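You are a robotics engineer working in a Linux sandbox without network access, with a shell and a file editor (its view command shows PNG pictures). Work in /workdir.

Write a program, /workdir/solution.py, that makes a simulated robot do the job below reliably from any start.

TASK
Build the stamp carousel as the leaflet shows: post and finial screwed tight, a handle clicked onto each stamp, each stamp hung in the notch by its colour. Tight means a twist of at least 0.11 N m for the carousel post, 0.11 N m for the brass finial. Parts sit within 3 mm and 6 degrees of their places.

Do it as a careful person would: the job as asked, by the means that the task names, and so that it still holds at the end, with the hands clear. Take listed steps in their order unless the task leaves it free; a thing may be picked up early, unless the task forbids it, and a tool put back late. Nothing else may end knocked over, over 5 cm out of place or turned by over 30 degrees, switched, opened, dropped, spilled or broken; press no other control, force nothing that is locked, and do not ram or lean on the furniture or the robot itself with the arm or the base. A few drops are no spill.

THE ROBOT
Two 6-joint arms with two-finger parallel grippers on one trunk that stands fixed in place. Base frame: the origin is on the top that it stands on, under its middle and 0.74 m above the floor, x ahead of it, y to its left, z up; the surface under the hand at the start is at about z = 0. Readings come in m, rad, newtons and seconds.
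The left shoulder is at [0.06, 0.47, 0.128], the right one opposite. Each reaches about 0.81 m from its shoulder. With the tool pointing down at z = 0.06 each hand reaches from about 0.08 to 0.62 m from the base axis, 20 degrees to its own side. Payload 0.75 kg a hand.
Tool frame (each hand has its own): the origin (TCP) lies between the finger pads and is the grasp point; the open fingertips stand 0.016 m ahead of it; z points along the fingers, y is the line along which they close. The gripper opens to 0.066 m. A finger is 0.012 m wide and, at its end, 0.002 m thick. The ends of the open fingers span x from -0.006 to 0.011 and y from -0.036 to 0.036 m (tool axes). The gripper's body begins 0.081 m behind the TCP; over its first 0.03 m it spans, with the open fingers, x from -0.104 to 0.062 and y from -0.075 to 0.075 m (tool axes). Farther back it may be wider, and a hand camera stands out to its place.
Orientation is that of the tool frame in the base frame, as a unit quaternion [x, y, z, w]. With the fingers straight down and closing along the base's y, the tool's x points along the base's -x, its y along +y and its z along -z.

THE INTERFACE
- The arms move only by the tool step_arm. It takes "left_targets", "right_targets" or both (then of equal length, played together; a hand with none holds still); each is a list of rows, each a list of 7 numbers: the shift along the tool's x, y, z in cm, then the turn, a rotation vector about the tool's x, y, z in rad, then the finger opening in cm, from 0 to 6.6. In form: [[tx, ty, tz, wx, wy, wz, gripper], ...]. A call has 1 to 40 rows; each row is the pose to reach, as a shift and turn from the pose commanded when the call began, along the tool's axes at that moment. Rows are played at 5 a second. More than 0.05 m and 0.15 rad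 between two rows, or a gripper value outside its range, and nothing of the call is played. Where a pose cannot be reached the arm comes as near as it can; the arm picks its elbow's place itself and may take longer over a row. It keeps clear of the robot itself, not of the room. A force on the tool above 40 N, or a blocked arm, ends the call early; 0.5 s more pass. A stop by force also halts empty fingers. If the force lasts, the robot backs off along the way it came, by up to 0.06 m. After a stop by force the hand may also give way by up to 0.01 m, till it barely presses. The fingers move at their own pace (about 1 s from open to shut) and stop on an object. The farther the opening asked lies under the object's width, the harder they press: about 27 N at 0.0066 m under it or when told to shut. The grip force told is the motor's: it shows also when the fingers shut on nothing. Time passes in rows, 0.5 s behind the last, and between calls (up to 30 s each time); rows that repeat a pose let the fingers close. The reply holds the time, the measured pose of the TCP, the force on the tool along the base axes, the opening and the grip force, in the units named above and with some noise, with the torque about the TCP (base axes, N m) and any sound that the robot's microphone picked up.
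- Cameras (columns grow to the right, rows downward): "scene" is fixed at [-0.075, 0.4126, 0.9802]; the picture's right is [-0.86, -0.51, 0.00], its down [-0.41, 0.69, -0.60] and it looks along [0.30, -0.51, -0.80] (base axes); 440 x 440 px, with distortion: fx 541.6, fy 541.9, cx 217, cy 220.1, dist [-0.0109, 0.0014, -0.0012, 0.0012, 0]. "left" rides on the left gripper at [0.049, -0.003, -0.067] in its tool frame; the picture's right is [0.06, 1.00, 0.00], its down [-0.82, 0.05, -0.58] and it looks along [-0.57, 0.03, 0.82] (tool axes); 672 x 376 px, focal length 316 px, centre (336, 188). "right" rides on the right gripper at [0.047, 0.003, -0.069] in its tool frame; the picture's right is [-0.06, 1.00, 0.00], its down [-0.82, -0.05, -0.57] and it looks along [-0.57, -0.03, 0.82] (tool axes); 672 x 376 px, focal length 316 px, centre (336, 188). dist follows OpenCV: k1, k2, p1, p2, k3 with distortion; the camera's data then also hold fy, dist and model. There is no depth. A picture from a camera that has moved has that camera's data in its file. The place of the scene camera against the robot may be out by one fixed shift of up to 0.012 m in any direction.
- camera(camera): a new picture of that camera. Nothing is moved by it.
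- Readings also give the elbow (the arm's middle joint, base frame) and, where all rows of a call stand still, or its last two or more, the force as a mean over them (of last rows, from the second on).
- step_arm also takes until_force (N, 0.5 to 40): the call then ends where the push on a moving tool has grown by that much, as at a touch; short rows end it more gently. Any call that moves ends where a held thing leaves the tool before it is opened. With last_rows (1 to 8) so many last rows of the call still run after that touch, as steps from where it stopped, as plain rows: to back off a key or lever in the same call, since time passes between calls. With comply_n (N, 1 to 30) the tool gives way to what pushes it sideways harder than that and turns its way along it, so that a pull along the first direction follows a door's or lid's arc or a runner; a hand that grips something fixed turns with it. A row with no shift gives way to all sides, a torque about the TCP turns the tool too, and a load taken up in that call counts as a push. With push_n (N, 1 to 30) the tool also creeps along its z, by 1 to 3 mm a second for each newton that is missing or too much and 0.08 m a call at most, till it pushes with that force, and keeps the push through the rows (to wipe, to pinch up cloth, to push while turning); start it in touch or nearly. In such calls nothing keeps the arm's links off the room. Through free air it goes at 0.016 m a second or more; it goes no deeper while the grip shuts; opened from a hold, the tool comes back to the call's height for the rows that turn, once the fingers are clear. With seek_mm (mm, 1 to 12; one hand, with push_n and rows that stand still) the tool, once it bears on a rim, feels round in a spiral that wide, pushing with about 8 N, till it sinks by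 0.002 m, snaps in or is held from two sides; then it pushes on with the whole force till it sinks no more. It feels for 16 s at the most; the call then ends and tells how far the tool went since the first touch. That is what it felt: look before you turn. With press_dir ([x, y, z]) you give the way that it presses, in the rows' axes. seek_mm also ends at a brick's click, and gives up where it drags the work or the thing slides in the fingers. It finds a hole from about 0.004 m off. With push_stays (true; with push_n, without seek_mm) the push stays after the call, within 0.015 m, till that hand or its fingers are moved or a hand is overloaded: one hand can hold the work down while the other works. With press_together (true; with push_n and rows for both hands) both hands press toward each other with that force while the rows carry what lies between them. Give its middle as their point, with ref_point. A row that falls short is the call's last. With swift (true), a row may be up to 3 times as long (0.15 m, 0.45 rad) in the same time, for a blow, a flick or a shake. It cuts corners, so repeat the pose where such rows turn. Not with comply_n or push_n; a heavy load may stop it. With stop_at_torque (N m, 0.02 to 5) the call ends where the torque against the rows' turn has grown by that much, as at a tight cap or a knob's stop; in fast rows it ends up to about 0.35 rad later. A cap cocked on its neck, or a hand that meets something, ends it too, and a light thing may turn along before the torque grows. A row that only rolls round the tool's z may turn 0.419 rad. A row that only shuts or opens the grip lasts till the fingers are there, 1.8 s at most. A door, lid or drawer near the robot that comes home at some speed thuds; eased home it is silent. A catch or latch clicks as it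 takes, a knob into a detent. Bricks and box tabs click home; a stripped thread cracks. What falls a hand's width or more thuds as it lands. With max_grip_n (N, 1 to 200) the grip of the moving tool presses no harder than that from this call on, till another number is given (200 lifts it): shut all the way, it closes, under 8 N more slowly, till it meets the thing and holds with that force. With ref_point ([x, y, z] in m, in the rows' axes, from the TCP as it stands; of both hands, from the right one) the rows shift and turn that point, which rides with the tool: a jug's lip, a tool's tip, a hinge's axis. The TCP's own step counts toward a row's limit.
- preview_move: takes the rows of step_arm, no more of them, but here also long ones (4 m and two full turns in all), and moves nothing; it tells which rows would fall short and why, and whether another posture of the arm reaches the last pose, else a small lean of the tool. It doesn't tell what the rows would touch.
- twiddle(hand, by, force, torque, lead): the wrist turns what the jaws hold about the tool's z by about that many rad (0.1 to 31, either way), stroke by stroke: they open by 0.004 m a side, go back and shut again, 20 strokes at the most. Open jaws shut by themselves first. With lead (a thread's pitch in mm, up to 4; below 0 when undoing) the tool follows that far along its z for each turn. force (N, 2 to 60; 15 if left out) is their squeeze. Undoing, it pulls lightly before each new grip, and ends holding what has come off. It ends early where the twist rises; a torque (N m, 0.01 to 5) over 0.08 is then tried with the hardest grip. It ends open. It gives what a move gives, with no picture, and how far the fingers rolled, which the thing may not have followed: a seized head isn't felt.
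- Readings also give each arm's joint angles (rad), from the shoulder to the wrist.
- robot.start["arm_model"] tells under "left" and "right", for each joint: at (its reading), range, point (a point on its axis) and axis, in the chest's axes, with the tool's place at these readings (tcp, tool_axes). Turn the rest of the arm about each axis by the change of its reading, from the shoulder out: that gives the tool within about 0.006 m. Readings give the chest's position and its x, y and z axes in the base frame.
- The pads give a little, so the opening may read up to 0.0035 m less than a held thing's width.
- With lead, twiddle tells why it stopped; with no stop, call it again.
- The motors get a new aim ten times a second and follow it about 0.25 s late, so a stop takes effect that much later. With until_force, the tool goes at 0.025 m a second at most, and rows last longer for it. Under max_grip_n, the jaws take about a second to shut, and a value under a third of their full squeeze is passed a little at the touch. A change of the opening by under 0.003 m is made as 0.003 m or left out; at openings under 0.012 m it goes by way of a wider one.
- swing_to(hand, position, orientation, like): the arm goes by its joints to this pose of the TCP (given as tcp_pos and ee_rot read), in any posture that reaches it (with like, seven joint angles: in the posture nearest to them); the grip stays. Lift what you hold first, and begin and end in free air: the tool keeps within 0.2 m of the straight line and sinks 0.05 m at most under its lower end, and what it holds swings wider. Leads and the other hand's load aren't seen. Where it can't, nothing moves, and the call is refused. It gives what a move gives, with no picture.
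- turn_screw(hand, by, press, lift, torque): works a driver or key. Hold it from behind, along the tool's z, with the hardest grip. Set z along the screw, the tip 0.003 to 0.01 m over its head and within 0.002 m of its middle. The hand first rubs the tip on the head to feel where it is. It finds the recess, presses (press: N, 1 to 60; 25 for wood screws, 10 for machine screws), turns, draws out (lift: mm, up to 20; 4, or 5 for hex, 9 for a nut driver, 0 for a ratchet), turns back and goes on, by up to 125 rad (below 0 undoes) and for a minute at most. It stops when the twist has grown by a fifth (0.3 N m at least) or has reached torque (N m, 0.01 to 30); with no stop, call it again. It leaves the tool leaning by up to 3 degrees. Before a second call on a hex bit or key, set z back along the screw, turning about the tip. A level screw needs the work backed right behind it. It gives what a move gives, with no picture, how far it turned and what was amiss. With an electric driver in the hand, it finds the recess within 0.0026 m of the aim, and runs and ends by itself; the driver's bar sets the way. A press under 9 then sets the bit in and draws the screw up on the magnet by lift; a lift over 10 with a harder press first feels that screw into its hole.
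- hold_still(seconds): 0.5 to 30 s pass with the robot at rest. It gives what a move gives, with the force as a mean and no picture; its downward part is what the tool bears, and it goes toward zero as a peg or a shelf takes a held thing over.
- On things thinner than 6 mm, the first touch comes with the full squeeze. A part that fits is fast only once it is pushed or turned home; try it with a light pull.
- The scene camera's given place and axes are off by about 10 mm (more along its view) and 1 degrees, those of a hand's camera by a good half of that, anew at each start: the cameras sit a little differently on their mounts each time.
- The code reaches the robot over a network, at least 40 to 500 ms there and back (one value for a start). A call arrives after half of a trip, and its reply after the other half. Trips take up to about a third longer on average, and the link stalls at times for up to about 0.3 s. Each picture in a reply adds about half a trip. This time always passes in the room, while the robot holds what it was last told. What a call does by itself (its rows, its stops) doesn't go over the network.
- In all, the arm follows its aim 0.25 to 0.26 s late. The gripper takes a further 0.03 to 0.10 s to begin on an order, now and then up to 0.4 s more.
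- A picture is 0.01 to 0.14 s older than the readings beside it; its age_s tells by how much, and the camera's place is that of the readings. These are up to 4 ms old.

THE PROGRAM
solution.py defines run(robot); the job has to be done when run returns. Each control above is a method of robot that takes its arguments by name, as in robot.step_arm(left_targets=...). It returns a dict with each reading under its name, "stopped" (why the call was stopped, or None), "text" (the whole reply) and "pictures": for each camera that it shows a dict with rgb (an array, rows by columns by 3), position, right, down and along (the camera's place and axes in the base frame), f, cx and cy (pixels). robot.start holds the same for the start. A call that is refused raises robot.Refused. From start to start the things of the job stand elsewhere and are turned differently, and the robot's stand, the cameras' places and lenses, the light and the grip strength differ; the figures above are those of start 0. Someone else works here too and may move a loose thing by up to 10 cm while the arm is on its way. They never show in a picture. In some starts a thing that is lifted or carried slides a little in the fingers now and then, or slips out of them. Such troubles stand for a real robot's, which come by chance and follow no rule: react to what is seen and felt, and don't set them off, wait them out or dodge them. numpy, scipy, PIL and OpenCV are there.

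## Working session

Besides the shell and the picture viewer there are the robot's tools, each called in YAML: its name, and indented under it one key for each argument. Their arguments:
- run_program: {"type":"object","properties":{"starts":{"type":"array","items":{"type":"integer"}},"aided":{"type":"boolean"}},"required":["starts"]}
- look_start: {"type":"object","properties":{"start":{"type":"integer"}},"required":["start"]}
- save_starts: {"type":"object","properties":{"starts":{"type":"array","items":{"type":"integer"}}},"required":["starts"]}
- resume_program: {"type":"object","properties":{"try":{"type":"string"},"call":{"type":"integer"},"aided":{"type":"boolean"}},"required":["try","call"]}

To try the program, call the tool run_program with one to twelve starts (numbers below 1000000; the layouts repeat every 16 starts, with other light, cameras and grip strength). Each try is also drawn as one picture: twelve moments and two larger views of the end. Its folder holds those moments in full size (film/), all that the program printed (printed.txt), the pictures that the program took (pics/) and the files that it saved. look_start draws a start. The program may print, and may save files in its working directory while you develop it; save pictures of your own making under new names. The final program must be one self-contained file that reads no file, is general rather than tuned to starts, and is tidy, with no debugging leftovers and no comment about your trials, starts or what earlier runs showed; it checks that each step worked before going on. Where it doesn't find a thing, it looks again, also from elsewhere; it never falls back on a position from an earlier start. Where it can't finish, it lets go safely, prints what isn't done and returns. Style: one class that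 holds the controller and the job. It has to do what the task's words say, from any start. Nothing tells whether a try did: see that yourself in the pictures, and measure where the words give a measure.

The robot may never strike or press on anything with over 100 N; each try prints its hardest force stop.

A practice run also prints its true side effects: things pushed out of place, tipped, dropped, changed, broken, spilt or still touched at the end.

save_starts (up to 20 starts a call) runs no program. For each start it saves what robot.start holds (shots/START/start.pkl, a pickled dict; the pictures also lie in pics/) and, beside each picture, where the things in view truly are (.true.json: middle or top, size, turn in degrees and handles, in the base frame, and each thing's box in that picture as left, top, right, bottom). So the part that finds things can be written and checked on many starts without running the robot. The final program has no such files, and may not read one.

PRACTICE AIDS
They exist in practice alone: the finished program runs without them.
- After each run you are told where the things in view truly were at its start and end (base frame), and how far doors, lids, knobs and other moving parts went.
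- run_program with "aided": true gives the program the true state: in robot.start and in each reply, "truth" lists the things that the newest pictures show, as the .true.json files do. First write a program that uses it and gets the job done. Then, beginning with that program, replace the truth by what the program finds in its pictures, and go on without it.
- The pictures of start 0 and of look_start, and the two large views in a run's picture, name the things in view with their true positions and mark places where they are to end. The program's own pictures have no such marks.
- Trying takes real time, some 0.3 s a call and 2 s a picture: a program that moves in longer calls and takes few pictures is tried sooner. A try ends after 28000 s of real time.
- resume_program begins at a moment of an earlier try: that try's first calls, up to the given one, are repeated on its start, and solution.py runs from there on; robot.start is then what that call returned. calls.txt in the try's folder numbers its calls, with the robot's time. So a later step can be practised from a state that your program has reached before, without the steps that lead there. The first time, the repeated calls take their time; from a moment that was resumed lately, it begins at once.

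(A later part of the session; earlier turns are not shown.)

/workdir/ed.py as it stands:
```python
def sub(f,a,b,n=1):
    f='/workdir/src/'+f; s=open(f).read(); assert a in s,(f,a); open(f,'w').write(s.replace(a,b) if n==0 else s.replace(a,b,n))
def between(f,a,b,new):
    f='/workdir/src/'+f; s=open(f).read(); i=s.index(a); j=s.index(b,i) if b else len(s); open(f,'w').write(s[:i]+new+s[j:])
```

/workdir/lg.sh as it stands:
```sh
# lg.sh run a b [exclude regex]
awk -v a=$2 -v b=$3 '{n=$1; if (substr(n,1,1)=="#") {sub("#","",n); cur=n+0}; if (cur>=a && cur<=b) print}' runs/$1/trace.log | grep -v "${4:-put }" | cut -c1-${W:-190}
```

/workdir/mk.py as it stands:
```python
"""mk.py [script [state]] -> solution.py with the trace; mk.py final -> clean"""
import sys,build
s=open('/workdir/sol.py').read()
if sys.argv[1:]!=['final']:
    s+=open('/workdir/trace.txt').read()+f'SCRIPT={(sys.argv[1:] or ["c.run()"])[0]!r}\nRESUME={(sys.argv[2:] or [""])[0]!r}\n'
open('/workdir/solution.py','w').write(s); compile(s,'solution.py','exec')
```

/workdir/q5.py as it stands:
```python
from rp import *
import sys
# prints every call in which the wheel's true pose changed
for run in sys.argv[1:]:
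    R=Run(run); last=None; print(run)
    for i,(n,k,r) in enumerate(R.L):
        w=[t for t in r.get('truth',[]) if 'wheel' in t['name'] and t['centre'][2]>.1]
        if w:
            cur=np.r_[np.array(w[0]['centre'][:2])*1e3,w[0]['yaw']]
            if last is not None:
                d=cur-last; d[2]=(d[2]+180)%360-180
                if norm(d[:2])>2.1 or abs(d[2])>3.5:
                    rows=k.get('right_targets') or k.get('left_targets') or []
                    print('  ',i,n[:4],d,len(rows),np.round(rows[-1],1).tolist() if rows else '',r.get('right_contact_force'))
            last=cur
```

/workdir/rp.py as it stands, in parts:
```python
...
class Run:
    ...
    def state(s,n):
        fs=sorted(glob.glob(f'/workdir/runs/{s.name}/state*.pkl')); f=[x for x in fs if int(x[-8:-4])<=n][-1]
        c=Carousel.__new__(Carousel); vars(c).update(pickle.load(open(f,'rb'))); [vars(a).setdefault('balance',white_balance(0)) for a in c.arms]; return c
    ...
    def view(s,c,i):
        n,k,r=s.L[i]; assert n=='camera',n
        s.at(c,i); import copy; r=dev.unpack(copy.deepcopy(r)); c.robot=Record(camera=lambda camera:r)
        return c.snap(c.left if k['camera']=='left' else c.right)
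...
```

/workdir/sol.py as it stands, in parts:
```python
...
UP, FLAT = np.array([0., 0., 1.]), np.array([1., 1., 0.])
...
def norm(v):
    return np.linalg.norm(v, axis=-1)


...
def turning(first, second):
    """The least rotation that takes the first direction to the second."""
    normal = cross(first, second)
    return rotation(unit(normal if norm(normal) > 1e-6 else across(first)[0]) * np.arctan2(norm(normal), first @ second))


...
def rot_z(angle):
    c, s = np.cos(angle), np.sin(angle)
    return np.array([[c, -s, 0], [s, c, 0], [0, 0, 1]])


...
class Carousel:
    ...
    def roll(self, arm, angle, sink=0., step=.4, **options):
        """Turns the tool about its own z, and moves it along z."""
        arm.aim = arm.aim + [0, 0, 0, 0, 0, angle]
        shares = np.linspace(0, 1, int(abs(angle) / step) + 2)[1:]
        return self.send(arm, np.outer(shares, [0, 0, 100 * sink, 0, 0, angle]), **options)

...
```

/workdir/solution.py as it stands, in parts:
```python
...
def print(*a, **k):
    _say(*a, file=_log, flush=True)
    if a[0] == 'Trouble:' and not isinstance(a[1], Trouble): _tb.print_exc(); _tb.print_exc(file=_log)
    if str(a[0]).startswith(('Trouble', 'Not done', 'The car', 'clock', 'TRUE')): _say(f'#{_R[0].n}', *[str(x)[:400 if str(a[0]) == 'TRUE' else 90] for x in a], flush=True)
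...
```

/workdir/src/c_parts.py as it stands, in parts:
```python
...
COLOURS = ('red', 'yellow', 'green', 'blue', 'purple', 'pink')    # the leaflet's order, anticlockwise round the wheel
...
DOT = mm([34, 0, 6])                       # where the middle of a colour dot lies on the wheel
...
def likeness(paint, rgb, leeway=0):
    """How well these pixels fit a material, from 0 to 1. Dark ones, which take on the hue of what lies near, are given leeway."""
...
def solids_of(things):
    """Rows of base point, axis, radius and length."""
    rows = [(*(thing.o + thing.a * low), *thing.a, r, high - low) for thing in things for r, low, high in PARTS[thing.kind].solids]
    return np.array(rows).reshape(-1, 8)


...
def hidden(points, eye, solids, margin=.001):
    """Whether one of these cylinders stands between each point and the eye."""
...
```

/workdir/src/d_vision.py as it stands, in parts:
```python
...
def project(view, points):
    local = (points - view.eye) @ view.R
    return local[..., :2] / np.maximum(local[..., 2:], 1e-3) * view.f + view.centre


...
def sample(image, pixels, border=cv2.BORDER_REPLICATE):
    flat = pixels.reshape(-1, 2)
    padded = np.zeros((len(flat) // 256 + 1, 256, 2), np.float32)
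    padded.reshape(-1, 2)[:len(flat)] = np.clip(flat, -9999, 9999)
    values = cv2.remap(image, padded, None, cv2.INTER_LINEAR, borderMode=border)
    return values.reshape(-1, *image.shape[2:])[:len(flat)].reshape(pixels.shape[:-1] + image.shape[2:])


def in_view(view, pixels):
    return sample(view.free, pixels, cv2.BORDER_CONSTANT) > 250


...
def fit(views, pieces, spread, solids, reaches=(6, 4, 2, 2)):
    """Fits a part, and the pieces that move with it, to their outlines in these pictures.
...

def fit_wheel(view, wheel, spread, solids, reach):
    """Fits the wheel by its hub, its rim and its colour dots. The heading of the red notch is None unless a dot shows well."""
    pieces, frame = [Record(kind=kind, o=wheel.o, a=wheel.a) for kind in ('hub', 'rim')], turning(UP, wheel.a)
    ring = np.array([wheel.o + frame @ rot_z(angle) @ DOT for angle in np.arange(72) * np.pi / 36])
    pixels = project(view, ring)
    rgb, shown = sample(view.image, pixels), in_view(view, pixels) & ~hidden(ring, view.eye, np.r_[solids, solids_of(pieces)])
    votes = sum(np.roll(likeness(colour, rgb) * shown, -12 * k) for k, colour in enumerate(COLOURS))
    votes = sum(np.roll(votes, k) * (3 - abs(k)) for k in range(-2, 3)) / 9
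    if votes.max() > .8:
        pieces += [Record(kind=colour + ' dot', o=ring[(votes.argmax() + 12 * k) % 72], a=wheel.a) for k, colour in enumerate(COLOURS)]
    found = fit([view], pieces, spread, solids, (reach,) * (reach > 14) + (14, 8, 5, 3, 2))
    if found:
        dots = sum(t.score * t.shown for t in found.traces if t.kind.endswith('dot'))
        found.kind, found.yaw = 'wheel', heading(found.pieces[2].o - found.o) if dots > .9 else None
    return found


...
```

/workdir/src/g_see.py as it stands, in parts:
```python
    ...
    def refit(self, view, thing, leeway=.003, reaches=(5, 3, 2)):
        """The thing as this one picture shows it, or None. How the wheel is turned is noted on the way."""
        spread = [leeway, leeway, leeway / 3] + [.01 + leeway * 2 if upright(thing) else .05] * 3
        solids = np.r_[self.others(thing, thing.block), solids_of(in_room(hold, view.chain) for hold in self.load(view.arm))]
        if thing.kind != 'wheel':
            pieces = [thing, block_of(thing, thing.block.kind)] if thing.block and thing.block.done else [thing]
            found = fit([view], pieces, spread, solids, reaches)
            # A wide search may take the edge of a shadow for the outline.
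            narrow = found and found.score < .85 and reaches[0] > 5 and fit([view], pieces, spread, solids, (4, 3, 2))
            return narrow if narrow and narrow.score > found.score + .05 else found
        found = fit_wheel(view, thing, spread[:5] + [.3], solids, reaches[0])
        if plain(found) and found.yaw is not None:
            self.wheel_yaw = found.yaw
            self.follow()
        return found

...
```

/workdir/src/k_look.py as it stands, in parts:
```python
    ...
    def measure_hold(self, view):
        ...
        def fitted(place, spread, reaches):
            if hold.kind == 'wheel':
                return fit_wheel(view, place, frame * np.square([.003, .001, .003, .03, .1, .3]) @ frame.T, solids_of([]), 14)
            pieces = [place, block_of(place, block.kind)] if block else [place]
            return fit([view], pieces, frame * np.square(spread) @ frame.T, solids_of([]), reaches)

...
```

View /workdir/v/m.png

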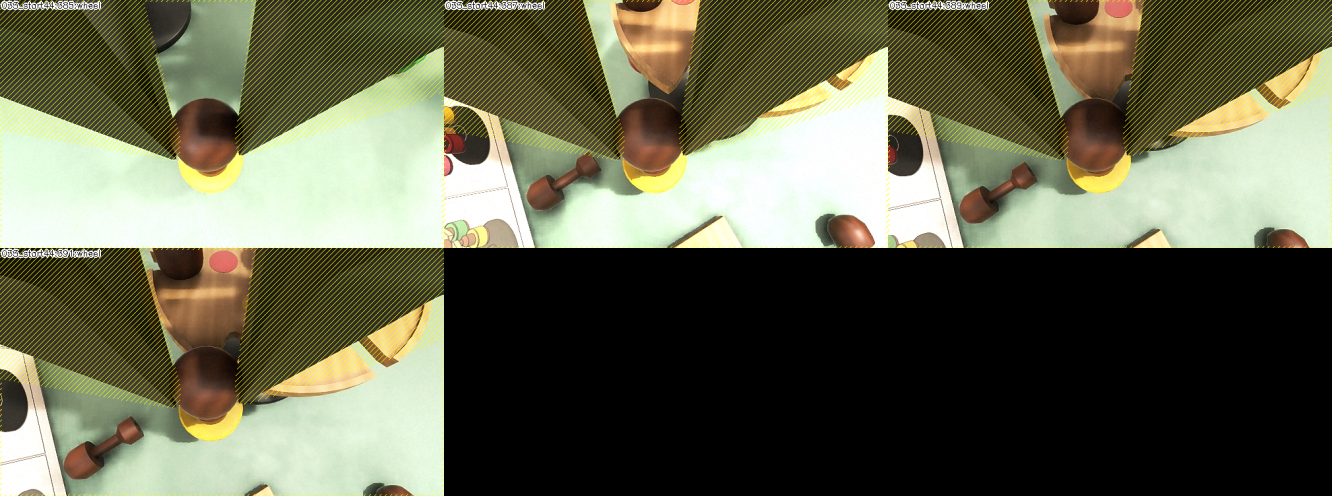

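```bash
cd /workdir && export OMP_NUM_THREADS=1 OPENBLAS_NUM_THREADS=1; cat > /tmp/e.py <<'E'
from ed import *
between('d_vision.py','def fit_wheel(','    found = fit([view], pieces, spread, solids, (reach,)','''def fit_wheel(view, wheel, spread, solids, reach, yaw):
    """Fits the wheel by its hub, its rim and its colour dots. The heading of the red notch is None unless a dot shows well;
    where the dots leave a doubt, the one nearer to yaw is taken."""
    pieces, frame = [Record(kind=kind, o=wheel.o, a=wheel.a) for kind in ('hub', 'rim')], turning(UP, wheel.a)
    angles = np.arange(72) * np.pi / 36
    ring = np.array([wheel.o + frame @ rot_z(angle) @ DOT for angle in angles])
    pixels = project(view, ring)
    rgb, shown = sample(view.image, pixels), in_view(view, pixels) & ~hidden(ring, view.eye, np.r_[solids, solids_of(pieces)])
    votes = sum(np.roll(likeness(colour, rgb) * shown, -12 * k) for k, colour in enumerate(COLOURS))
    votes = sum(np.roll(votes, k) * (3 - abs(k)) for k in range(-2, 3)) / 9
    red = (votes + .7 * (np.cos(angles - yaw) > .87)).argmax()
    if votes[red] > .8:
        pieces += [Record(kind=colour + ' dot', o=ring[(red + 12 * k) % 72], a=wheel.a) for k, colour in enumerate(COLOURS)]
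''')
sub('g_see.py',"solids, reaches[0])","solids, reaches[0], self.wheel_yaw)")
sub('k_look.py',"solids_of([]), 14)","solids_of([]), 14, 0)")
E
cat ed.py | head -20; PYTHONPATH=. python3 /tmp/e.py && python3 build.py && python3 lint.py; grep -n -A18 "^def fit_wheel" src/d_vision.py | tail -8;  cat > q6.py <<'E'
from rp import *
R=Run('033_start44'); c=R.state(390)
for i in (387,389,391):
    v=R.view(c,i); f=c.refit(v,c.wheel); print(i,f.yaw,f.score,np.degrees(c.wheel_yaw))
E
python3 q6.py
```

```text
def sub(f,a,b,n=1):
    f='/workdir/src/'+f; s=open(f).read(); assert a in s,(f,a); open(f,'w').write(s.replace(a,b) if n==0 else s.replace(a,b,n))
def between(f,a,b,new):
    f='/workdir/src/'+f; s=open(f).read(); i=s.index(a); j=s.index(b,i) if b else len(s); open(f,'w').write(s[:i]+new+s[j:])
unused globals set()
missing attrs set() unused set()
long lines [] 1996
187-    if votes[red] > .8:
188-        pieces += [Record(kind=colour + ' dot', o=ring[(red + 12 * k) % 72], a=wheel.a) for k, colour in enumerate(COLOURS)]
189-    found = fit([view], pieces, spread, solids, (reach,) * (reach > 14) + (14, 8, 5, 3, 2))
190-    if found:
191-        dots = sum(t.score * t.shown for t in found.traces if t.kind.endswith('dot'))
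192-        found.kind, found.yaw = 'wheel', heading(found.pieces[2].o - found.o) if dots > .9 else None
193-    return found
194-
387 None 0.8698351949453353 -27.888611611977346
389 None 0.8436391898167009 -27.888611611977346
391 -0.49013820089162574 0.776256652046643 -28.082850289225437
```

```bash
cd /workdir && export OMP_NUM_THREADS=1 OPENBLAS_NUM_THREADS=1; cat > q7.py <<'E'
from rp import *
import sys
# every call in which a named thing's true place changed by more than 4 mm
for spec in sys.argv[1:]:
    run,name,a,b=spec.split(':'); R=Run(run); last=None; print(spec)
    for i,(n,k,r) in enumerate(R.L[:int(b)+1]):
        w=[t for t in r.get('truth',[]) if name in t['name']]
        if w and i>=int(a):
            cur=np.array(w[0]['centre'])*1e3
            if last is None or norm(cur-last)>4: print('  ',i,n[:4],cur,w[0].get('tilt'))
            last=cur
E
python3 q7.py 033_start46:finial:0:160 033_start41:finial:0:252; W=200 bash lg.sh 033_start46 150 158 "press\|check_seat\|settle"| tail -6; W=200 bash lg.sh 033_start41 244 250 "press\|check_seat\|settle" | tail -6; python3 mk.py "c.patience = 10; c.run()"
```

```text
033_start46:finial:0:160
   0 star [  83. -349.   14.] 0
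   156 step [ 115. -349.   14.] 1
   157 came [ 130. -349.   14.] 0
   158 step [ 139. -348.   14.] 0
033_start41:finial:0:252
   0 star [ 174. -400.   14.] 0
   248 step [ 229. -418.   14.] 0
   249 came [ 235. -420.   14.] 0
  #155 t214 spot  wheel[ 376.4 -142.5   96. ] -> wheel[ 376.9 -142.2   95.8]s0.89/6.9
#155 t214 screw_on finial[  85.8 -350.3    0. ]
  #155 t214 relocate [finial[  85.8 -350.3    0. ]]
    #155 t214 pick R finial[  85.8 -350.3    0. ] lean40 skew0 price0.0 c4.6 open39
Trouble: the finial is not where it was
#157 t220 free_hands 
  #247 t377 spot  wheel[ 298.2 -112.1   96. ] -> wheel[ 298.  -112.8   95.9]s0.91/6.6
#247 t377 screw_on finial[ 173.1 -401.1   -0. ]
  #247 t377 relocate [finial[ 173.1 -401.1   -0. ]]
    #247 t377 pick R finial[ 173.1 -401.1   -0. ] lean15 skew0 price0.0 c1.5 open39
Trouble: the finial is not where it was
#249 t382 free_hands 
```

run_program:
  starts: [51,48,50,53,54,56,58,59]
  aided: true

```text
start 51: the program ran to its end; ended at 1349 s after 913 calls; force stops 0; side effects: none; picture: runs/034_start51/film.png
truly, at the start (base frame, m): carousel foot middle [0.357, -0.179, 0.019], turned -93.0 degrees; carousel wheel middle [0.355, -0.38, 0.012], turned -45.0 degrees; red stamp block middle [0.282, 0.123, 0.015], turned 125.0 degrees; yellow stamp block middle [0.341, 0.059, 0.015], turned 76.0 degrees; green stamp block middle [0.214, 0.065, 0.015], turned 141.0 degrees; blue stamp block middle [0.172, -0.173, 0.015], turned -10.0 degrees; purple stamp block middle [0.231, -0.077, 0.015], turned -168.0 degrees; pink stamp block middle [0.479, -0.154, 0.015], turned 9.0 degrees; carousel post middle [0.181, -0.26, 0.053], turned 66.0 degrees; brass finial middle [0.083, -0.303, 0.014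], turned 61.0 degrees; stamp handle middle [0.423, 0.116, 0.016], turned 1.0 degrees; stamp handle middle [0.428, 0.045, 0.021], turned 84.0 degrees; stamp handle middle [0.412, -0.035, 0.022], turned -42.0 degrees; stamp handle middle [0.485, 0.201, 0.011], turned 120.0 degrees; stamp handle middle [0.506, 0.005, 0.016], turned -55.0 degrees; stamp handle middle [0.518, -0.027, 0.016], turned 19.0 degrees
truly, at the end (base frame, m): carousel foot middle [0.355, -0.18, 0.019], turned -94.0 degrees; carousel wheel middle [0.355, -0.18, 0.108], turned -28.0 degrees; red stamp block middle [0.326, -0.233, 0.062], turned 36.0 degrees; yellow stamp block middle [0.386, -0.229, 0.062], turned 104.0 degrees; pink stamp block middle [0.297, -0.183, 0.062], turned -116.0 degrees; brass finial middle [0.355, -0.18, 0.134], turned -142.0 degrees; stamp handle middle [0.386, -0.229, 0.094], turned 127.0 degrees; stamp handle middle [0.326, -0.233, 0.094], turned 49.0 degrees; stamp handle middle [0.412, -0.179, 0.094], turned 180.0 degrees; stamp handle middle [0.325, -0.131, 0.094], turned -125.0 degrees; stamp handle middle [0.297, -0.183, 0.094], turned -94.0 degrees; iron chase middle [0.332, 0.455, 0.009], turned -90.0 degrees; letter t block middle [0.265, 0.32, 0.012], turned -86.0 degrees; letter y block middle [0.34, 0.32, 0.012], turned -93.0 degrees; red wedge middle [0.415, 0.32, 0.011], turned -96.0 degrees; letter u block middle [0.265, 0.255, 0.012], turned -88.0 degrees
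#107 Trouble: the wheel is not where it was
#775 Trouble: the fingers do not get down round the handle
#912 The carousel is built.
#913 TRUE red r60 t-1 z-46 tilt0; yel r58 t0 z-46 tilt0; pin r58 t1 z-46 tilt0
#913 clock 1348.6 cpu 120 calls 913

start 48: the program ran to its end; ended at 1064 s after 804 calls; force stops 0; side effects: none; picture: runs/034_start48/film.png
truly, at the start (base frame, m): carousel foot middle [0.264, -0.175, 0.019], turned 45.0 degrees; carousel wheel middle [0.423, -0.415, 0.012], turned 5.0 degrees; red stamp block middle [0.218, -0.015, 0.015], turned 58.0 degrees; yellow stamp block middle [0.277, 0.068, 0.015], turned -104.0 degrees; green stamp block middle [0.165, -0.31, 0.015], turned 109.0 degrees; blue stamp block middle [0.198, 0.078, 0.015], turned -26.0 degrees; purple stamp block middle [0.199, 0.152, 0.015], turned -133.0 degrees; pink stamp block middle [0.455, 0.105, 0.015], turned -94.0 degrees; carousel post middle [0.259, -0.339, 0.053], turned 105.0 degrees; brass finial middle [0.289, -0.423, 0.014], turned -102.0 degrees; stamp handle middle [0.418, 0.02, 0.022], turned 13.0 degrees; stamp handle middle [0.356, 0.0, 0.012], turned 159.0 degrees; stamp handle middle [0.415, -0.115, 0.012], turned -99.0 degrees; stamp handle middle [0.544, 0.076, 0.011], turned 159.0 degrees; stamp handle middle [0.465, -0.011, 0.038], turned 90.0 degrees; stamp handle middle [0.48, -0.158, 0.011], turned -60.0 degrees
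truly, at the end (base frame, m): carousel foot middle [0.264, -0.174, 0.019], turned 44.0 degrees; carousel wheel middle [0.264, -0.174, 0.108], turned 52.0 degrees; red stamp block middle [0.31, -0.209, 0.062], turned -9.0 degrees; green stamp block middle [0.273, -0.116, 0.062], turned 36.0 degrees; blue stamp block middle [0.219, -0.139, 0.062], turned -4.0 degrees; purple stamp block middle [0.21, -0.197, 0.062], turned -34.0 degrees; pink stamp block middle [0.256, -0.231, 0.062], turned 41.0 degrees; carousel post middle [0.264, -0.174, 0.079], turned 126.0 degrees; brass finial middle [0.264, -0.174, 0.134], turned 109.0 degrees; stamp handle middle [0.273, -0.116, 0.094], turned -74.0 degrees; stamp handle middle [0.219, -0.139, 0.094], turned -144.0 degrees; stamp handle middle [0.21, -0.197, 0.094], turned 33.0 degrees; stamp handle middle [0.256, -0.231, 0.094], turned 100.0 degrees; stamp handle middle [0.31, -0.209, 0.094], turned 42.0 degrees; stamp handle middle [0.318, -0.152, 0.094], turned 173.0 degrees; iron chase middle [0.332, 0.405, 0.009], turned -90.0 degrees
#803 The carousel is built.
#804 TRUE red r58 t1 z-46 tilt0; gre r59 t-1 z-46 tilt0; blu r57 t0 z-46 tilt0; pur r59 t1 z-46 tilt0; pin r58 t0 z-46 tilt0
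#804 clock 1063.5 cpu 87 calls 804

start 50: the program ran to its end; ended at 1297 s after 784 calls; force stops 0; side effects: none; picture: runs/034_start50/film.png
truly, at the start (base frame, m): carousel foot middle [0.424, -0.227, 0.019], turned -18.0 degrees; carousel wheel middle [0.386, -0.415, 0.012], turned 172.0 degrees; red stamp block middle [0.536, 0.141, 0.015], turned 84.0 degrees; yellow stamp block middle [0.254, -0.129, 0.015], turned -54.0 degrees; green stamp block middle [0.192, -0.112, 0.015], turned -99.0 degrees; blue stamp block middle [0.203, -0.023, 0.015], turned -138.0 degrees; purple stamp block middle [0.185, 0.083, 0.015], turned -139.0 degrees; pink stamp block middle [0.351, 0.196, 0.015], turned 58.0 degrees; carousel post middle [0.149, -0.212, 0.053], turned 75.0 degrees; brass finial middle [0.265, -0.336, 0.014], turned 75.0 degrees; stamp handle middle [0.346, 0.126, 0.019], turned 39.0 degrees; stamp handle middle [0.305, 0.053, 0.012], turned 173.0 degrees; stamp handle middle [0.335, -0.055, 0.011], turned -95.0 degrees; stamp handle middle [0.418, 0.105, 0.038], turned 97.0 degrees; stamp handle middle [0.424, 0.05, 0.038], turned 97.0 degrees; stamp handle middle [0.448, -0.091, 0.011], turned -63.0 degrees
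truly, at the end (base frame, m): carousel foot middle [0.422, -0.224, 0.019], turned -19.0 degrees; carousel wheel middle [0.422, -0.225, 0.108], turned -161.0 degrees; red stamp block middle [0.403, -0.17, 0.062], turned -1.0 degrees; yellow stamp block middle [0.364, -0.214, 0.062], turned -96.0 degrees; blue stamp block middle [0.441, -0.279, 0.062], turned -82.0 degrees; pink stamp block middle [0.46, -0.18, 0.062], turned -5.0 degrees; brass finial middle [0.422, -0.224, 0.134], turned -127.0 degrees; stamp handle middle [0.441, -0.279, 0.094], turned -80.0 degrees; stamp handle middle [0.384, -0.268, 0.094], turned -16.0 degrees; stamp handle middle [0.46, -0.18, 0.094], turned 75.0 degrees; stamp handle middle [0.364, -0.214, 0.094], turned -179.0 degrees; stamp handle middle [0.403, -0.17, 0.094], turned 5.0 degrees; stamp handle middle [0.478, -0.235, 0.094], turned 0.0 degrees; iron chase middle [0.332, 0.455, 0.009], turned -90.0 degrees; letter t block middle [0.265, 0.32, 0.012], turned -86.0 degrees; letter y block middle [0.34, 0.32, 0.012], turned -93.0 degrees
#783 The carousel is built.
#784 TRUE red r58 t0 z-46 tilt0; yel r59 t0 z-46 tilt0; blu r57 t0 z-46 tilt0; pin r59 t1 z-46 tilt0
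#784 clock 1296.0 cpu 71 calls 784

start 53: the program ran to its end; ended at 1097 s after 846 calls; force stops 0; side effects: none; picture: runs/034_start53/film.png
truly, at the start (base frame, m): carousel foot middle [0.372, -0.137, 0.019], turned 5.0 degrees; carousel wheel middle [0.364, -0.301, 0.012], turned -84.0 degrees; red stamp block middle [0.564, 0.164, 0.015], turned -110.0 degrees; yellow stamp block middle [0.134, 0.093, 0.015], turned -128.0 degrees; green stamp block middle [0.289, 0.141, 0.015], turned 129.0 degrees; blue stamp block middle [0.288, 0.027, 0.015], turned 13.0 degrees; purple stamp block middle [0.487, -0.153, 0.015], turned 56.0 degrees; pink stamp block middle [0.212, -0.113, 0.015], turned -23.0 degrees; carousel post middle [0.176, -0.261, 0.053], turned 83.0 degrees; brass finial middle [0.219, -0.337, 0.014], turned -141.0 degrees; stamp handle middle [0.383, 0.202, 0.011], turned -169.0 degrees; stamp handle middle [0.388, 0.061, 0.019], turned 125.0 degrees; stamp handle middle [0.365, -0.027, 0.012], turned -120.0 degrees; stamp handle middle [0.493, 0.106, 0.022], turned 56.0 degrees; stamp handle middle [0.48, 0.055, 0.038], turned 90.0 degrees; stamp handle middle [0.48, 0.0, 0.038], turned 90.0 degrees
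truly, at the end (base frame, m): carousel foot middle [0.372, -0.136, 0.019], turned 4.0 degrees; carousel wheel middle [0.372, -0.136, 0.108], turned -66.0 degrees; red stamp block middle [0.319, -0.159, 0.062], turned 45.0 degrees; yellow stamp block middle [0.365, -0.194, 0.062], turned 34.0 degrees; pink stamp block middle [0.326, -0.102, 0.062], turned 178.0 degrees; carousel post middle [0.372, -0.136, 0.079], turned -178.0 degrees; brass finial middle [0.372, -0.136, 0.134], turned 15.0 degrees; stamp handle middle [0.379, -0.079, 0.094], turned -122.0 degrees; stamp handle middle [0.426, -0.112, 0.094], turned -169.0 degrees; stamp handle middle [0.319, -0.159, 0.094], turned -49.0 degrees; stamp handle middle [0.326, -0.102, 0.094], turned 14.0 degrees; stamp handle middle [0.419, -0.17, 0.094], turned 32.0 degrees; stamp handle middle [0.365, -0.194, 0.094], turned 158.0 degrees; iron chase middle [0.332, 0.455, 0.009], turned -90.0 degrees; letter t block middle [0.265, 0.32, 0.012], turned -86.0 degrees; letter y block middle [0.34, 0.32, 0.012], turned -93.0 degrees
#255 Trouble: the fingers do not get down round the red
#698 Trouble: the handle is not where it was
#845 The carousel is built.
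#846 TRUE red r58 t-1 z-46 tilt0; yel r58 t-1 z-46 tilt0; gre r58 t0 z-46 tilt0; pin r57 t-0 z-46 tilt0
#846 clock 1096.7 cpu 81 calls 846

start 54: the program ran to its end; ended at 1049 s after 803 calls; force stops 0; side effects: none; picture: runs/034_start54/film.png
truly, at the start (base frame, m): carousel foot middle [0.344, -0.138, 0.019], turned -106.0 degrees; carousel wheel middle [0.336, -0.422, 0.012], turned 14.0 degrees; red stamp block middle [0.298, 0.117, 0.015], turned 171.0 degrees; yellow stamp block middle [0.274, -0.005, 0.015], turned -92.0 degrees; green stamp block middle [0.121, -0.008, 0.015], turned 99.0 degrees; blue stamp block middle [0.303, 0.185, 0.015], turned 7.0 degrees; purple stamp block middle [0.2, 0.043, 0.015], turned -124.0 degrees; pink stamp block middle [0.175, -0.104, 0.015], turned -178.0 degrees; carousel post middle [0.175, -0.192, 0.053], turned 118.0 degrees; brass finial middle [0.071, -0.184, 0.014], turned -110.0 degrees; stamp handle middle [0.385, 0.191, 0.012], turned -77.0 degrees; stamp handle middle [0.362, 0.076, 0.012], turned 135.0 degrees; stamp handle middle [0.367, -0.006, 0.011], turned -128.0 degrees; stamp handle middle [0.47, 0.097, 0.022], turned -63.0 degrees; stamp handle middle [0.443, 0.031, 0.022], turned 23.0 degrees; stamp handle middle [0.455, -0.093, 0.012], turned -117.0 degrees
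truly, at the end (base frame, m): carousel foot middle [0.342, -0.141, 0.019], turned -103.0 degrees; carousel wheel middle [0.342, -0.141, 0.108], turned 55.0 degrees; red stamp block middle [0.389, -0.174, 0.062], turned -39.0 degrees; blue stamp block middle [0.295, -0.107, 0.062], turned -171.0 degrees; purple stamp block middle [0.291, -0.165, 0.062], turned 140.0 degrees; pink stamp block middle [0.338, -0.198, 0.062], turned -168.0 degrees; carousel post middle [0.342, -0.141, 0.079], turned 95.0 degrees; brass finial middle [0.342, -0.141, 0.134], turned 6.0 degrees; stamp handle middle [0.396, -0.116, 0.094], turned 90.0 degrees; stamp handle middle [0.291, -0.165, 0.094], turned 111.0 degrees; stamp handle middle [0.39, -0.174, 0.094], turned -94.0 degrees; stamp handle middle [0.338, -0.198, 0.094], turned 56.0 degrees; stamp handle middle [0.348, -0.083, 0.094], turned -33.0 degrees; stamp handle middle [0.295, -0.107, 0.094], turned -124.0 degrees; iron chase middle [0.332, 0.455, 0.009], turned -90.0 degrees; letter t block middle [0.265, 0.32, 0.012], turned -86.0 degrees
#663 Trouble: the handle has slipped out of the hand
#802 The carousel is built.
#803 TRUE red r57 t-0 z-46 tilt0; blu r58 t-1 z-46 tilt0; pur r56 t0 z-46 tilt0; pin r57 t1 z-46 tilt0
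#803 clock 1048.6 cpu 84 calls 803

start 56: the program ran to its end; ended at 1097 s after 736 calls; force stops 0; side effects: none; picture: runs/034_start56/film.png
truly, at the start (base frame, m): carousel foot middle [0.31, -0.251, 0.019], turned 0.0 degrees; carousel wheel middle [0.403, -0.497, 0.012], turned 53.0 degrees; red stamp block middle [0.306, -0.149, 0.015], turned -70.0 degrees; yellow stamp block middle [0.234, 0.046, 0.015], turned 115.0 degrees; green stamp block middle [0.074, -0.143, 0.015], turned -138.0 degrees; blue stamp block middle [0.288, -0.064, 0.015], turned -32.0 degrees; purple stamp block middle [0.21, -0.343, 0.015], turned -170.0 degrees; pink stamp block middle [0.169, -0.161, 0.015], turned 11.0 degrees; carousel post middle [0.24, -0.405, 0.053], turned 101.0 degrees; brass finial middle [0.204, -0.49, 0.014], turned 118.0 degrees; stamp handle middle [0.388, 0.023, 0.016], turned -135.0 degrees; stamp handle middle [0.404, -0.022, 0.038], turned 77.0 degrees; stamp handle middle [0.379, -0.089, 0.021], turned -73.0 degrees; stamp handle middle [0.51, -0.003, 0.019], turned -10.0 degrees; stamp handle middle [0.462, -0.036, 0.038], turned 77.0 degrees; stamp handle middle [0.458, -0.189, 0.012], turned 154.0 degrees
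truly, at the end (base frame, m): carousel foot middle [0.309, -0.249, 0.019], turned -3.0 degrees; carousel wheel middle [0.309, -0.249, 0.108], turned 105.0 degrees; green stamp block middle [0.268, -0.209, 0.062], turned 137.0 degrees; blue stamp block middle [0.254, -0.265, 0.062], turned 165.0 degrees; purple stamp block middle [0.294, -0.305, 0.062], turned 110.0 degrees; pink stamp block middle [0.349, -0.29, 0.062], turned -54.0 degrees; carousel post middle [0.309, -0.249, 0.079], turned 119.0 degrees; brass finial middle [0.309, -0.249, 0.134], turned -67.0 degrees; stamp handle middle [0.254, -0.265, 0.094], turned -179.0 degrees; stamp handle middle [0.365, -0.235, 0.094], turned 72.0 degrees; stamp handle middle [0.294, -0.305, 0.094], turned -110.0 degrees; stamp handle middle [0.268, -0.209, 0.094], turned -81.0 degrees; stamp handle middle [0.325, -0.194, 0.094], turned 105.0 degrees; stamp handle middle [0.349, -0.29, 0.094], turned -20.0 degrees; iron chase middle [0.332, 0.355, 0.009], turned -90.0 degrees; letter t block middle [0.265, 0.22, 0.012], turned -86.0 degrees
#735 The carousel is built.
#736 TRUE gre r57 t1 z-46 tilt0; blu r57 t1 z-46 tilt0; pur r58 t0 z-46 tilt0; pin r57 t-1 z-46 tilt0
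#736 clock 1096.8 cpu 72 calls 736

start 58: the program ran to its end; ended at 1030 s after 817 calls; force stops 0; side effects: none; picture: runs/034_start58/film.png
truly, at the start (base frame, m): carousel foot middle [0.395, -0.182, 0.019], turned -150.0 degrees; carousel wheel middle [0.329, -0.432, 0.012], turned -107.0 degrees; red stamp block middle [0.178, -0.235, 0.015], turned 16.0 degrees; yellow stamp block middle [0.254, -0.096, 0.015], turned -165.0 degrees; green stamp block middle [0.182, 0.094, 0.015], turned -139.0 degrees; blue stamp block middle [0.188, -0.136, 0.015], turned -86.0 degrees; purple stamp block middle [0.394, 0.179, 0.015], turned -79.0 degrees; pink stamp block middle [0.576, 0.16, 0.015], turned -174.0 degrees; carousel post middle [0.27, -0.21, 0.053], turned 107.0 degrees; brass finial middle [0.097, -0.291, 0.014], turned -92.0 degrees; stamp handle middle [0.346, 0.075, 0.011], turned 76.0 degrees; stamp handle middle [0.417, 0.052, 0.038], turned 91.0 degrees; stamp handle middle [0.429, -0.043, 0.016], turned 0.0 degrees; stamp handle middle [0.487, 0.1, 0.021], turned 87.0 degrees; stamp handle middle [0.527, 0.026, 0.012], turned -165.0 degrees; stamp handle middle [0.509, -0.052, 0.011], turned -58.0 degrees
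truly, at the end (base frame, m): carousel foot middle [0.383, -0.241, 0.019], turned -151.0 degrees; carousel wheel middle [0.383, -0.242, 0.108], turned -74.0 degrees; red stamp block middle [0.327, -0.259, 0.062], turned 37.0 degrees; yellow stamp block middle [0.368, -0.297, 0.062], turned -133.0 degrees; green stamp block middle [0.424, -0.281, 0.062], turned -142.0 degrees; pink stamp block middle [0.341, -0.202, 0.062], turned -98.0 degrees; brass finial middle [0.383, -0.241, 0.134], turned 22.0 degrees; stamp handle middle [0.424, -0.281, 0.094], turned -37.0 degrees; stamp handle middle [0.368, -0.297, 0.094], turned 178.0 degrees; stamp handle middle [0.327, -0.259, 0.094], turned -24.0 degrees; stamp handle middle [0.396, -0.186, 0.094], turned 92.0 degrees; stamp handle middle [0.341, -0.202, 0.094], turned -68.0 degrees; stamp handle middle [0.438, -0.225, 0.094], turned -70.0 degrees; iron chase middle [0.332, 0.455, 0.009], turned -90.0 degrees; letter t block middle [0.265, 0.32, 0.012], turned -86.0 degrees; letter y block middle [0.34, 0.32, 0.012], turned -93.0 degrees
#60 Trouble: the foot is not where it was
#816 The carousel is built.
#817 TRUE red r59 t1 z-46 tilt0; yel r57 t-1 z-46 tilt0; gre r57 t0 z-46 tilt0; pin r58 t0 z-46 tilt0
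#817 clock 1029.8 cpu 63 calls 817

start 59: the program ran to its end; ended at 934 s after 740 calls; force stops 0; side effects: none; picture: runs/034_start59/film.png
truly, at the start (base frame, m): carousel foot middle [0.216, -0.148, 0.019], turned 169.0 degrees; carousel wheel middle [0.365, -0.352, 0.012], turned 85.0 degrees; red stamp block middle [0.226, -0.015, 0.015], turned -167.0 degrees; yellow stamp block middle [0.351, -0.067, 0.015], turned 61.0 degrees; green stamp block middle [0.387, -0.174, 0.015], turned 74.0 degrees; blue stamp block middle [0.359, 0.189, 0.015], turned 7.0 degrees; purple stamp block middle [0.135, 0.078, 0.015], turned -112.0 degrees; pink stamp block middle [0.208, 0.055, 0.015], turned -149.0 degrees; carousel post middle [0.392, -0.236, 0.053], turned 90.0 degrees; stamp handle middle [0.412, 0.127, 0.021], turned 54.0 degrees; stamp handle middle [0.312, 0.076, 0.011], turned -174.0 degrees; stamp handle middle [0.307, -0.014, 0.012], turned 84.0 degrees; stamp handle middle [0.5, 0.138, 0.016], turned 84.0 degrees; stamp handle middle [0.465, 0.077, 0.022], turned 154.0 degrees; stamp handle middle [0.445, -0.07, 0.011], turned -28.0 degrees; peg board middle [0.45, 0.055, 0.009], turned -90.0 degrees
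truly, at the end (base frame, m): carousel foot middle [0.216, -0.148, 0.019], turned -178.0 degrees; carousel wheel middle [0.216, -0.147, 0.108], turned 134.0 degrees; green stamp block middle [0.16, -0.132, 0.062], turned 37.0 degrees; blue stamp block middle [0.175, -0.187, 0.062], turned -119.0 degrees; purple stamp block middle [0.23, -0.203, 0.062], turned -82.0 degrees; pink stamp block middle [0.271, -0.163, 0.062], turned 78.0 degrees; brass finial middle [0.216, -0.148, 0.134], turned 4.0 degrees; stamp handle middle [0.175, -0.187, 0.094], turned 86.0 degrees; stamp handle middle [0.16, -0.132, 0.094], turned 10.0 degrees; stamp handle middle [0.271, -0.163, 0.094], turned -26.0 degrees; stamp handle middle [0.23, -0.203, 0.094], turned 179.0 degrees; stamp handle middle [0.201, -0.092, 0.094], turned -24.0 degrees; stamp handle middle [0.258, -0.107, 0.094], turned 70.0 degrees; iron chase middle [0.332, 0.455, 0.009], turned -90.0 degrees; letter t block middle [0.265, 0.32, 0.012], turned -86.0 degrees; letter y block middle [0.34, 0.32, 0.012], turned -93.0 degrees
#739 The carousel is built.
#740 TRUE gre r58 t1 z-46 tilt0; blu r57 t0 z-46 tilt0; pur r58 t0 z-46 tilt0; pin r57 t-0 z-46 tilt0
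#740 clock 934.4 cpu 65 calls 740
```

```bash
cd /workdir && export OMP_NUM_THREADS=1 OPENBLAS_NUM_THREADS=1; python3 q5.py $(cd runs; ls -d 034_*) | cut -c1-150; grep -h check_notches runs/034_start51/trace.log | sed 's/ t[0-9]* check_notches  -> yaw//; s/ tilt0//g' | cut -c1-330; python3 q7.py 034_start51:wheel:0:110 034_start53:"red stamp":0:260 034_start58:foot:0:70
```

```text
034_start48
034_start50
   123 step [-1. -5.  0.] 2 [0.1, -0.5, -0.4, -0.0, -0.0, -0.0, 0.0] [5.9, 4.1, 0.5]
034_start51
   675 step [0. 0. 4.] 1 [0.0, 0.0, 0.0, 0.0, 0.0, 0.0, 3.7] [4.1, 2.9, 2.2]
034_start53
   130 step [ 1. -2.  0.] 2 [-0.1, -0.3, -0.5, -0.0, -0.0, -0.0, 0.0] [5.3, 6.3, 0.8]
034_start54
   145 step [ 0.  1. -4.] 2 [-0.0, -0.0, 0.2, 0.0, -0.0, 0.0, 0.0] [-1.1, 0.2, 11.2]
   240 step [-2. -4.  7.] 14 [0.0, 0.0, 0.1, 0.0, 0.0, 5.5, 0.0] [-3.4, -0.1, 0.1]
034_start56
034_start58
034_start59
  #290 -123.3  TRUE 
  #292 -123.5  TRUE 
    #385 -123.8 red:1[-1.5 -0.8 -0. ]a[-3.3 -2.1 99.9]s1.00/0.9 TRUE red r59 t0 z-47
    #472 -123.4 yel:1[ 0.1  0.7 -0. ]s1.00/0.8 red:1[-1.4 -1.2  0. ]s0.92/0.2 TRUE red r59 t-1 z-47 tilt1; yel r58 t1 z-47 tilt1
    #580 -125.4 gre:1[-1.1 -0.4 -0. ]s0.99/0.8 yel:1 red:1[-0.7 -0.7  0. ]s0.98/0.1 TRUE red r59 t-2 z-47 tilt1; yel r57 t1 z-48 tilt1; gre r57 t-0 z-47 tilt1
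    #677 -119.5 gre:1 blu:1[ 0.4 -1.  -0. ]s0.95/0.8 yel:1[ 1.   1.1  0. ]s1.00/0.3 red:1[-1.7 -1.8 -0. ]s1.00/0.3 TRUE red r61 t-2 z-46 tilt1; yel r58 t-1 z-47 tilt1; gre r57 t-1 z-47 tilt1; blu r57 t-0 z-46 tilt1
    #768 -118.1 gre:1 blu:1[-0.2 -1.1 -0. ]s0.85/0.2 yel:1[-0.  -0.2 -0. ]s1.00/0.3 red:1[-1.8 -1.8 -0. ]s0.98/0.4 pur:1[ 1.1 -0.  -0. ]a[  0.9   3.2  99.9]s0.92/0.8 TRUE red r60 t-1 z-46; yel r58 t0 z-46; gre r57 t-1 z-46; blu r57 t-0 z-46; pur r57 t-1 z-46
    #907 -118.3 gre:1 blu:1[ 0.3 -0.3 -0. ]s0.93/0.5 yel:1 red:1[-1.3 -1.  -0. ]s0.84/0.7 pur:1[ 0.8  0.   0. ]s0.95/0.3 pin:1[ 0.2 -0.3 -0. ]s0.99/0.9 TRUE red r60 t-1 z-46; yel r58 t0 z-46; gre r57 t-1 z-46; blu r57 t-0 z-46; pur r57 t-1 z-46; pin r58 t1 z-46
  #909 -118.2 gre:1[ 0.2 -0.8 -0. ]s0.96/0.6 blu:1[ 0.4 -0.8 -0. ]s0.99/0.4 yel:1[ 1.1 -0.  -0. ]s0.99/0.6 red:1[-1.1 -1.3 -0. ]s0.96/0.5 pur:1[ 1.2 -0.4  0. ]s0.79/0.8 pin:1[ 0.2 -0.6 -0. ]s1.00/0.8 TRUE red r60 t-1 z-46; yel r58 t0 z-46; gre r57 t-1 z-46; blu r57 t-0 z-46; pur r57 t-1 z-46; pin r58 t1 z-46
  #911 -118.3 gre:1[-0.4  0.1 -0. ]s1.00/0.5 blu:1[ 0. -0. -0.]s0.95/0.6 yel:1[ 0.7  0.9 -0. ]s1.00/1.0 red:1[-1.4 -0.8 -0. ]s0.95/0.6 pur:1[ 0.8  0.4 -0. ]s0.88/0.6 pin:1[-0.2 -0.1 -0. ]s0.92/0.6 TRUE red r60 t-1 z-46; yel r58 t0 z-46; gre r57 t-1 z-46; blu r57 t-0 z-46; pur r57 t-1 z-46; pin r58 t1 z-46
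034_start51:wheel:0:110
   0 star [ 355. -380.   12.] 0
   106 step [ 340. -372.   12.] 0
   107 came [ 305. -355.   12.] 0
   108 step [ 278. -342.   12.] 0
034_start53:red stamp:0:260
   0 star [564. 164.  15.] 0
034_start58:foot:0:70
   0 star [ 395. -182.   19.] 0
   35 step [ 382. -242.   19.] 0
```

```bash
cd /workdir && W=170 bash lg.sh 034_start51 768 777 "press\|check_seat" | tail -9; echo;  W=170 bash lg.sh 034_start53 243 256 "press\|check_seat" | tail -9; echo; W=170 bash lg.sh 034_start53 686 699 "press\|check_seat\|settle" | tail -9; echo;  W=170 bash lg.sh 034_start54 655 705 "press\|check_seat\|settle" | grep -v "forget handle" | tail -14
```

```text
    #768 t1131 relocate [handle[506.1  -4.6  20.7]a[ 33.9 -92.2 -18.7]]
      #768 t1131 pick R handle[506.1  -4.6  20.7]a[ 33.9 -92.2 -18.7] lean-90 skew0 price1.2 c11.1 open33
        #770 t1139 put handle[504.5  -4.8  19.5]a[ 43.6 -88.6 -15.8] [504.5  -4.8  18.8] [ 436.  -886.  -158.2] -> 
        #770 t1139 spot  handle[504.5  -4.8  19.5]a[ 43.6 -88.6 -15.8] -> handle[504.4  -4.7  18.9]a[ 43.8 -88.6 -15.4]s0.96/0.8
        #772 t1142 settle R [513.4 -51.6  57.8]  1.5 2 -> [-0.7 -0.3  0.9]
        #775 t1146 settle R [522.2 -48.9  23.6]  1.5 3 12.0 -> [ 0.6  2.9  4.7]
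Trouble: the fingers do not get down round the handle
#775 t1146 free_hands 
#777 t1149 review 

#247 t327 add_stamp red[559.9 166.1  -0. ]
  #247 t327 make_stamp red[559.9 166.1  -0. ]
    #247 t327 relocate [red[559.9 166.1  -0. ]]
      #247 t327 pick L red[559.9 166.1  -0. ] lean28 skew0 price0.0 c0.7 open50
        #250 t336 spot  red[560.9 166.8  -0.1] -> red[561.2 166.9  -1.2]s0.99/1.0
        #252 t338 settle L [ 555.2  163.5   57. ]  1.5 2 -> [ 0.8  0.9 -0.2]
        #255 t342 settle L [ 555.2  163.5   17.4]  1.5 3 12.0 -> [ 0.1 -0.6  4. ]
Trouble: the fingers do not get down round the red
#255 t342 free_hands 

    #695 t884 release R 37.0 -> handle[376.7 -78.6  70. ]
      #696 t884 spot  wheel[ 370.8 -136.5   96.7] -> wheel[ 370.  -136.2   96.7]s0.91/4.8
    #696 t884 check_notches  -> yaw -155.6 yel:1[-1.9 -1.6 -0. ]s1.00/0.4 gre:1[-0.9  0.1 -0. ]s0.95/0.2 pur:1[-0.2 -0.5 -0. ]s0.97/0.8 red:1[-0.8  0.9 -0. ]s1.00/0.1 blu
#696 t884 add_stamp pink[ 209.6 -112.9    0. ]
  #696 t884 make_stamp pink[ 209.6 -112.9    0. ]
    #696 t884 relocate [handle[ 505.7  130.5   19.6]a[-54.5 -83.6   6.8]]
      #696 t884 pick R handle[ 505.7  130.5   19.6]a[-54.5 -83.6   6.8] lean45 skew0 price0.0 c1.9 open40
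Trouble: the handle is not where it was
#698 t892 free_hands 

      #656 t854 spot  handle[ 207.2   40.4   19.8] -> handle[ 207.3   40.6   19.6]s1.00/1.5
      #662 t860 measure_hold  -> handle[ 207.3   39.6   45.7] in hand [ 3.7 -0.1  7.4] w23.2 
      #663 TEXT heard: thud / stopped in row 7 (right hand): the held thing left the tool; the commanded pose is now the measured one
Trouble: the handle has slipped out of the hand
#663 t864 free_hands 
#665 t866 review 
  #699 t912 put purple[ 209.2   21.4    0. ] [209.2  21.4  -0.3] [  -0.1    0.3 1000. ] -> 
  #699 t912 put handle[ 209.3   21.5   19.7] [ 209.3   21.5   19.9] [  -0.5    0.5 1000. ] -> 
#699 t912 add_stamp purple[ 209.3   21.5    0. ]
  #699 t912 hang handle[ 209.3   21.5   19.7]
    #699 t912 pick R handle[ 209.3   21.5   19.7] lean-15 skew0.0 price0.0 c-0.3 open40
      #701 t919 spot  handle[ 209.1   21.3   19.7] -> handle[ 209.2   21.2   19.7]s0.97/1.4
```

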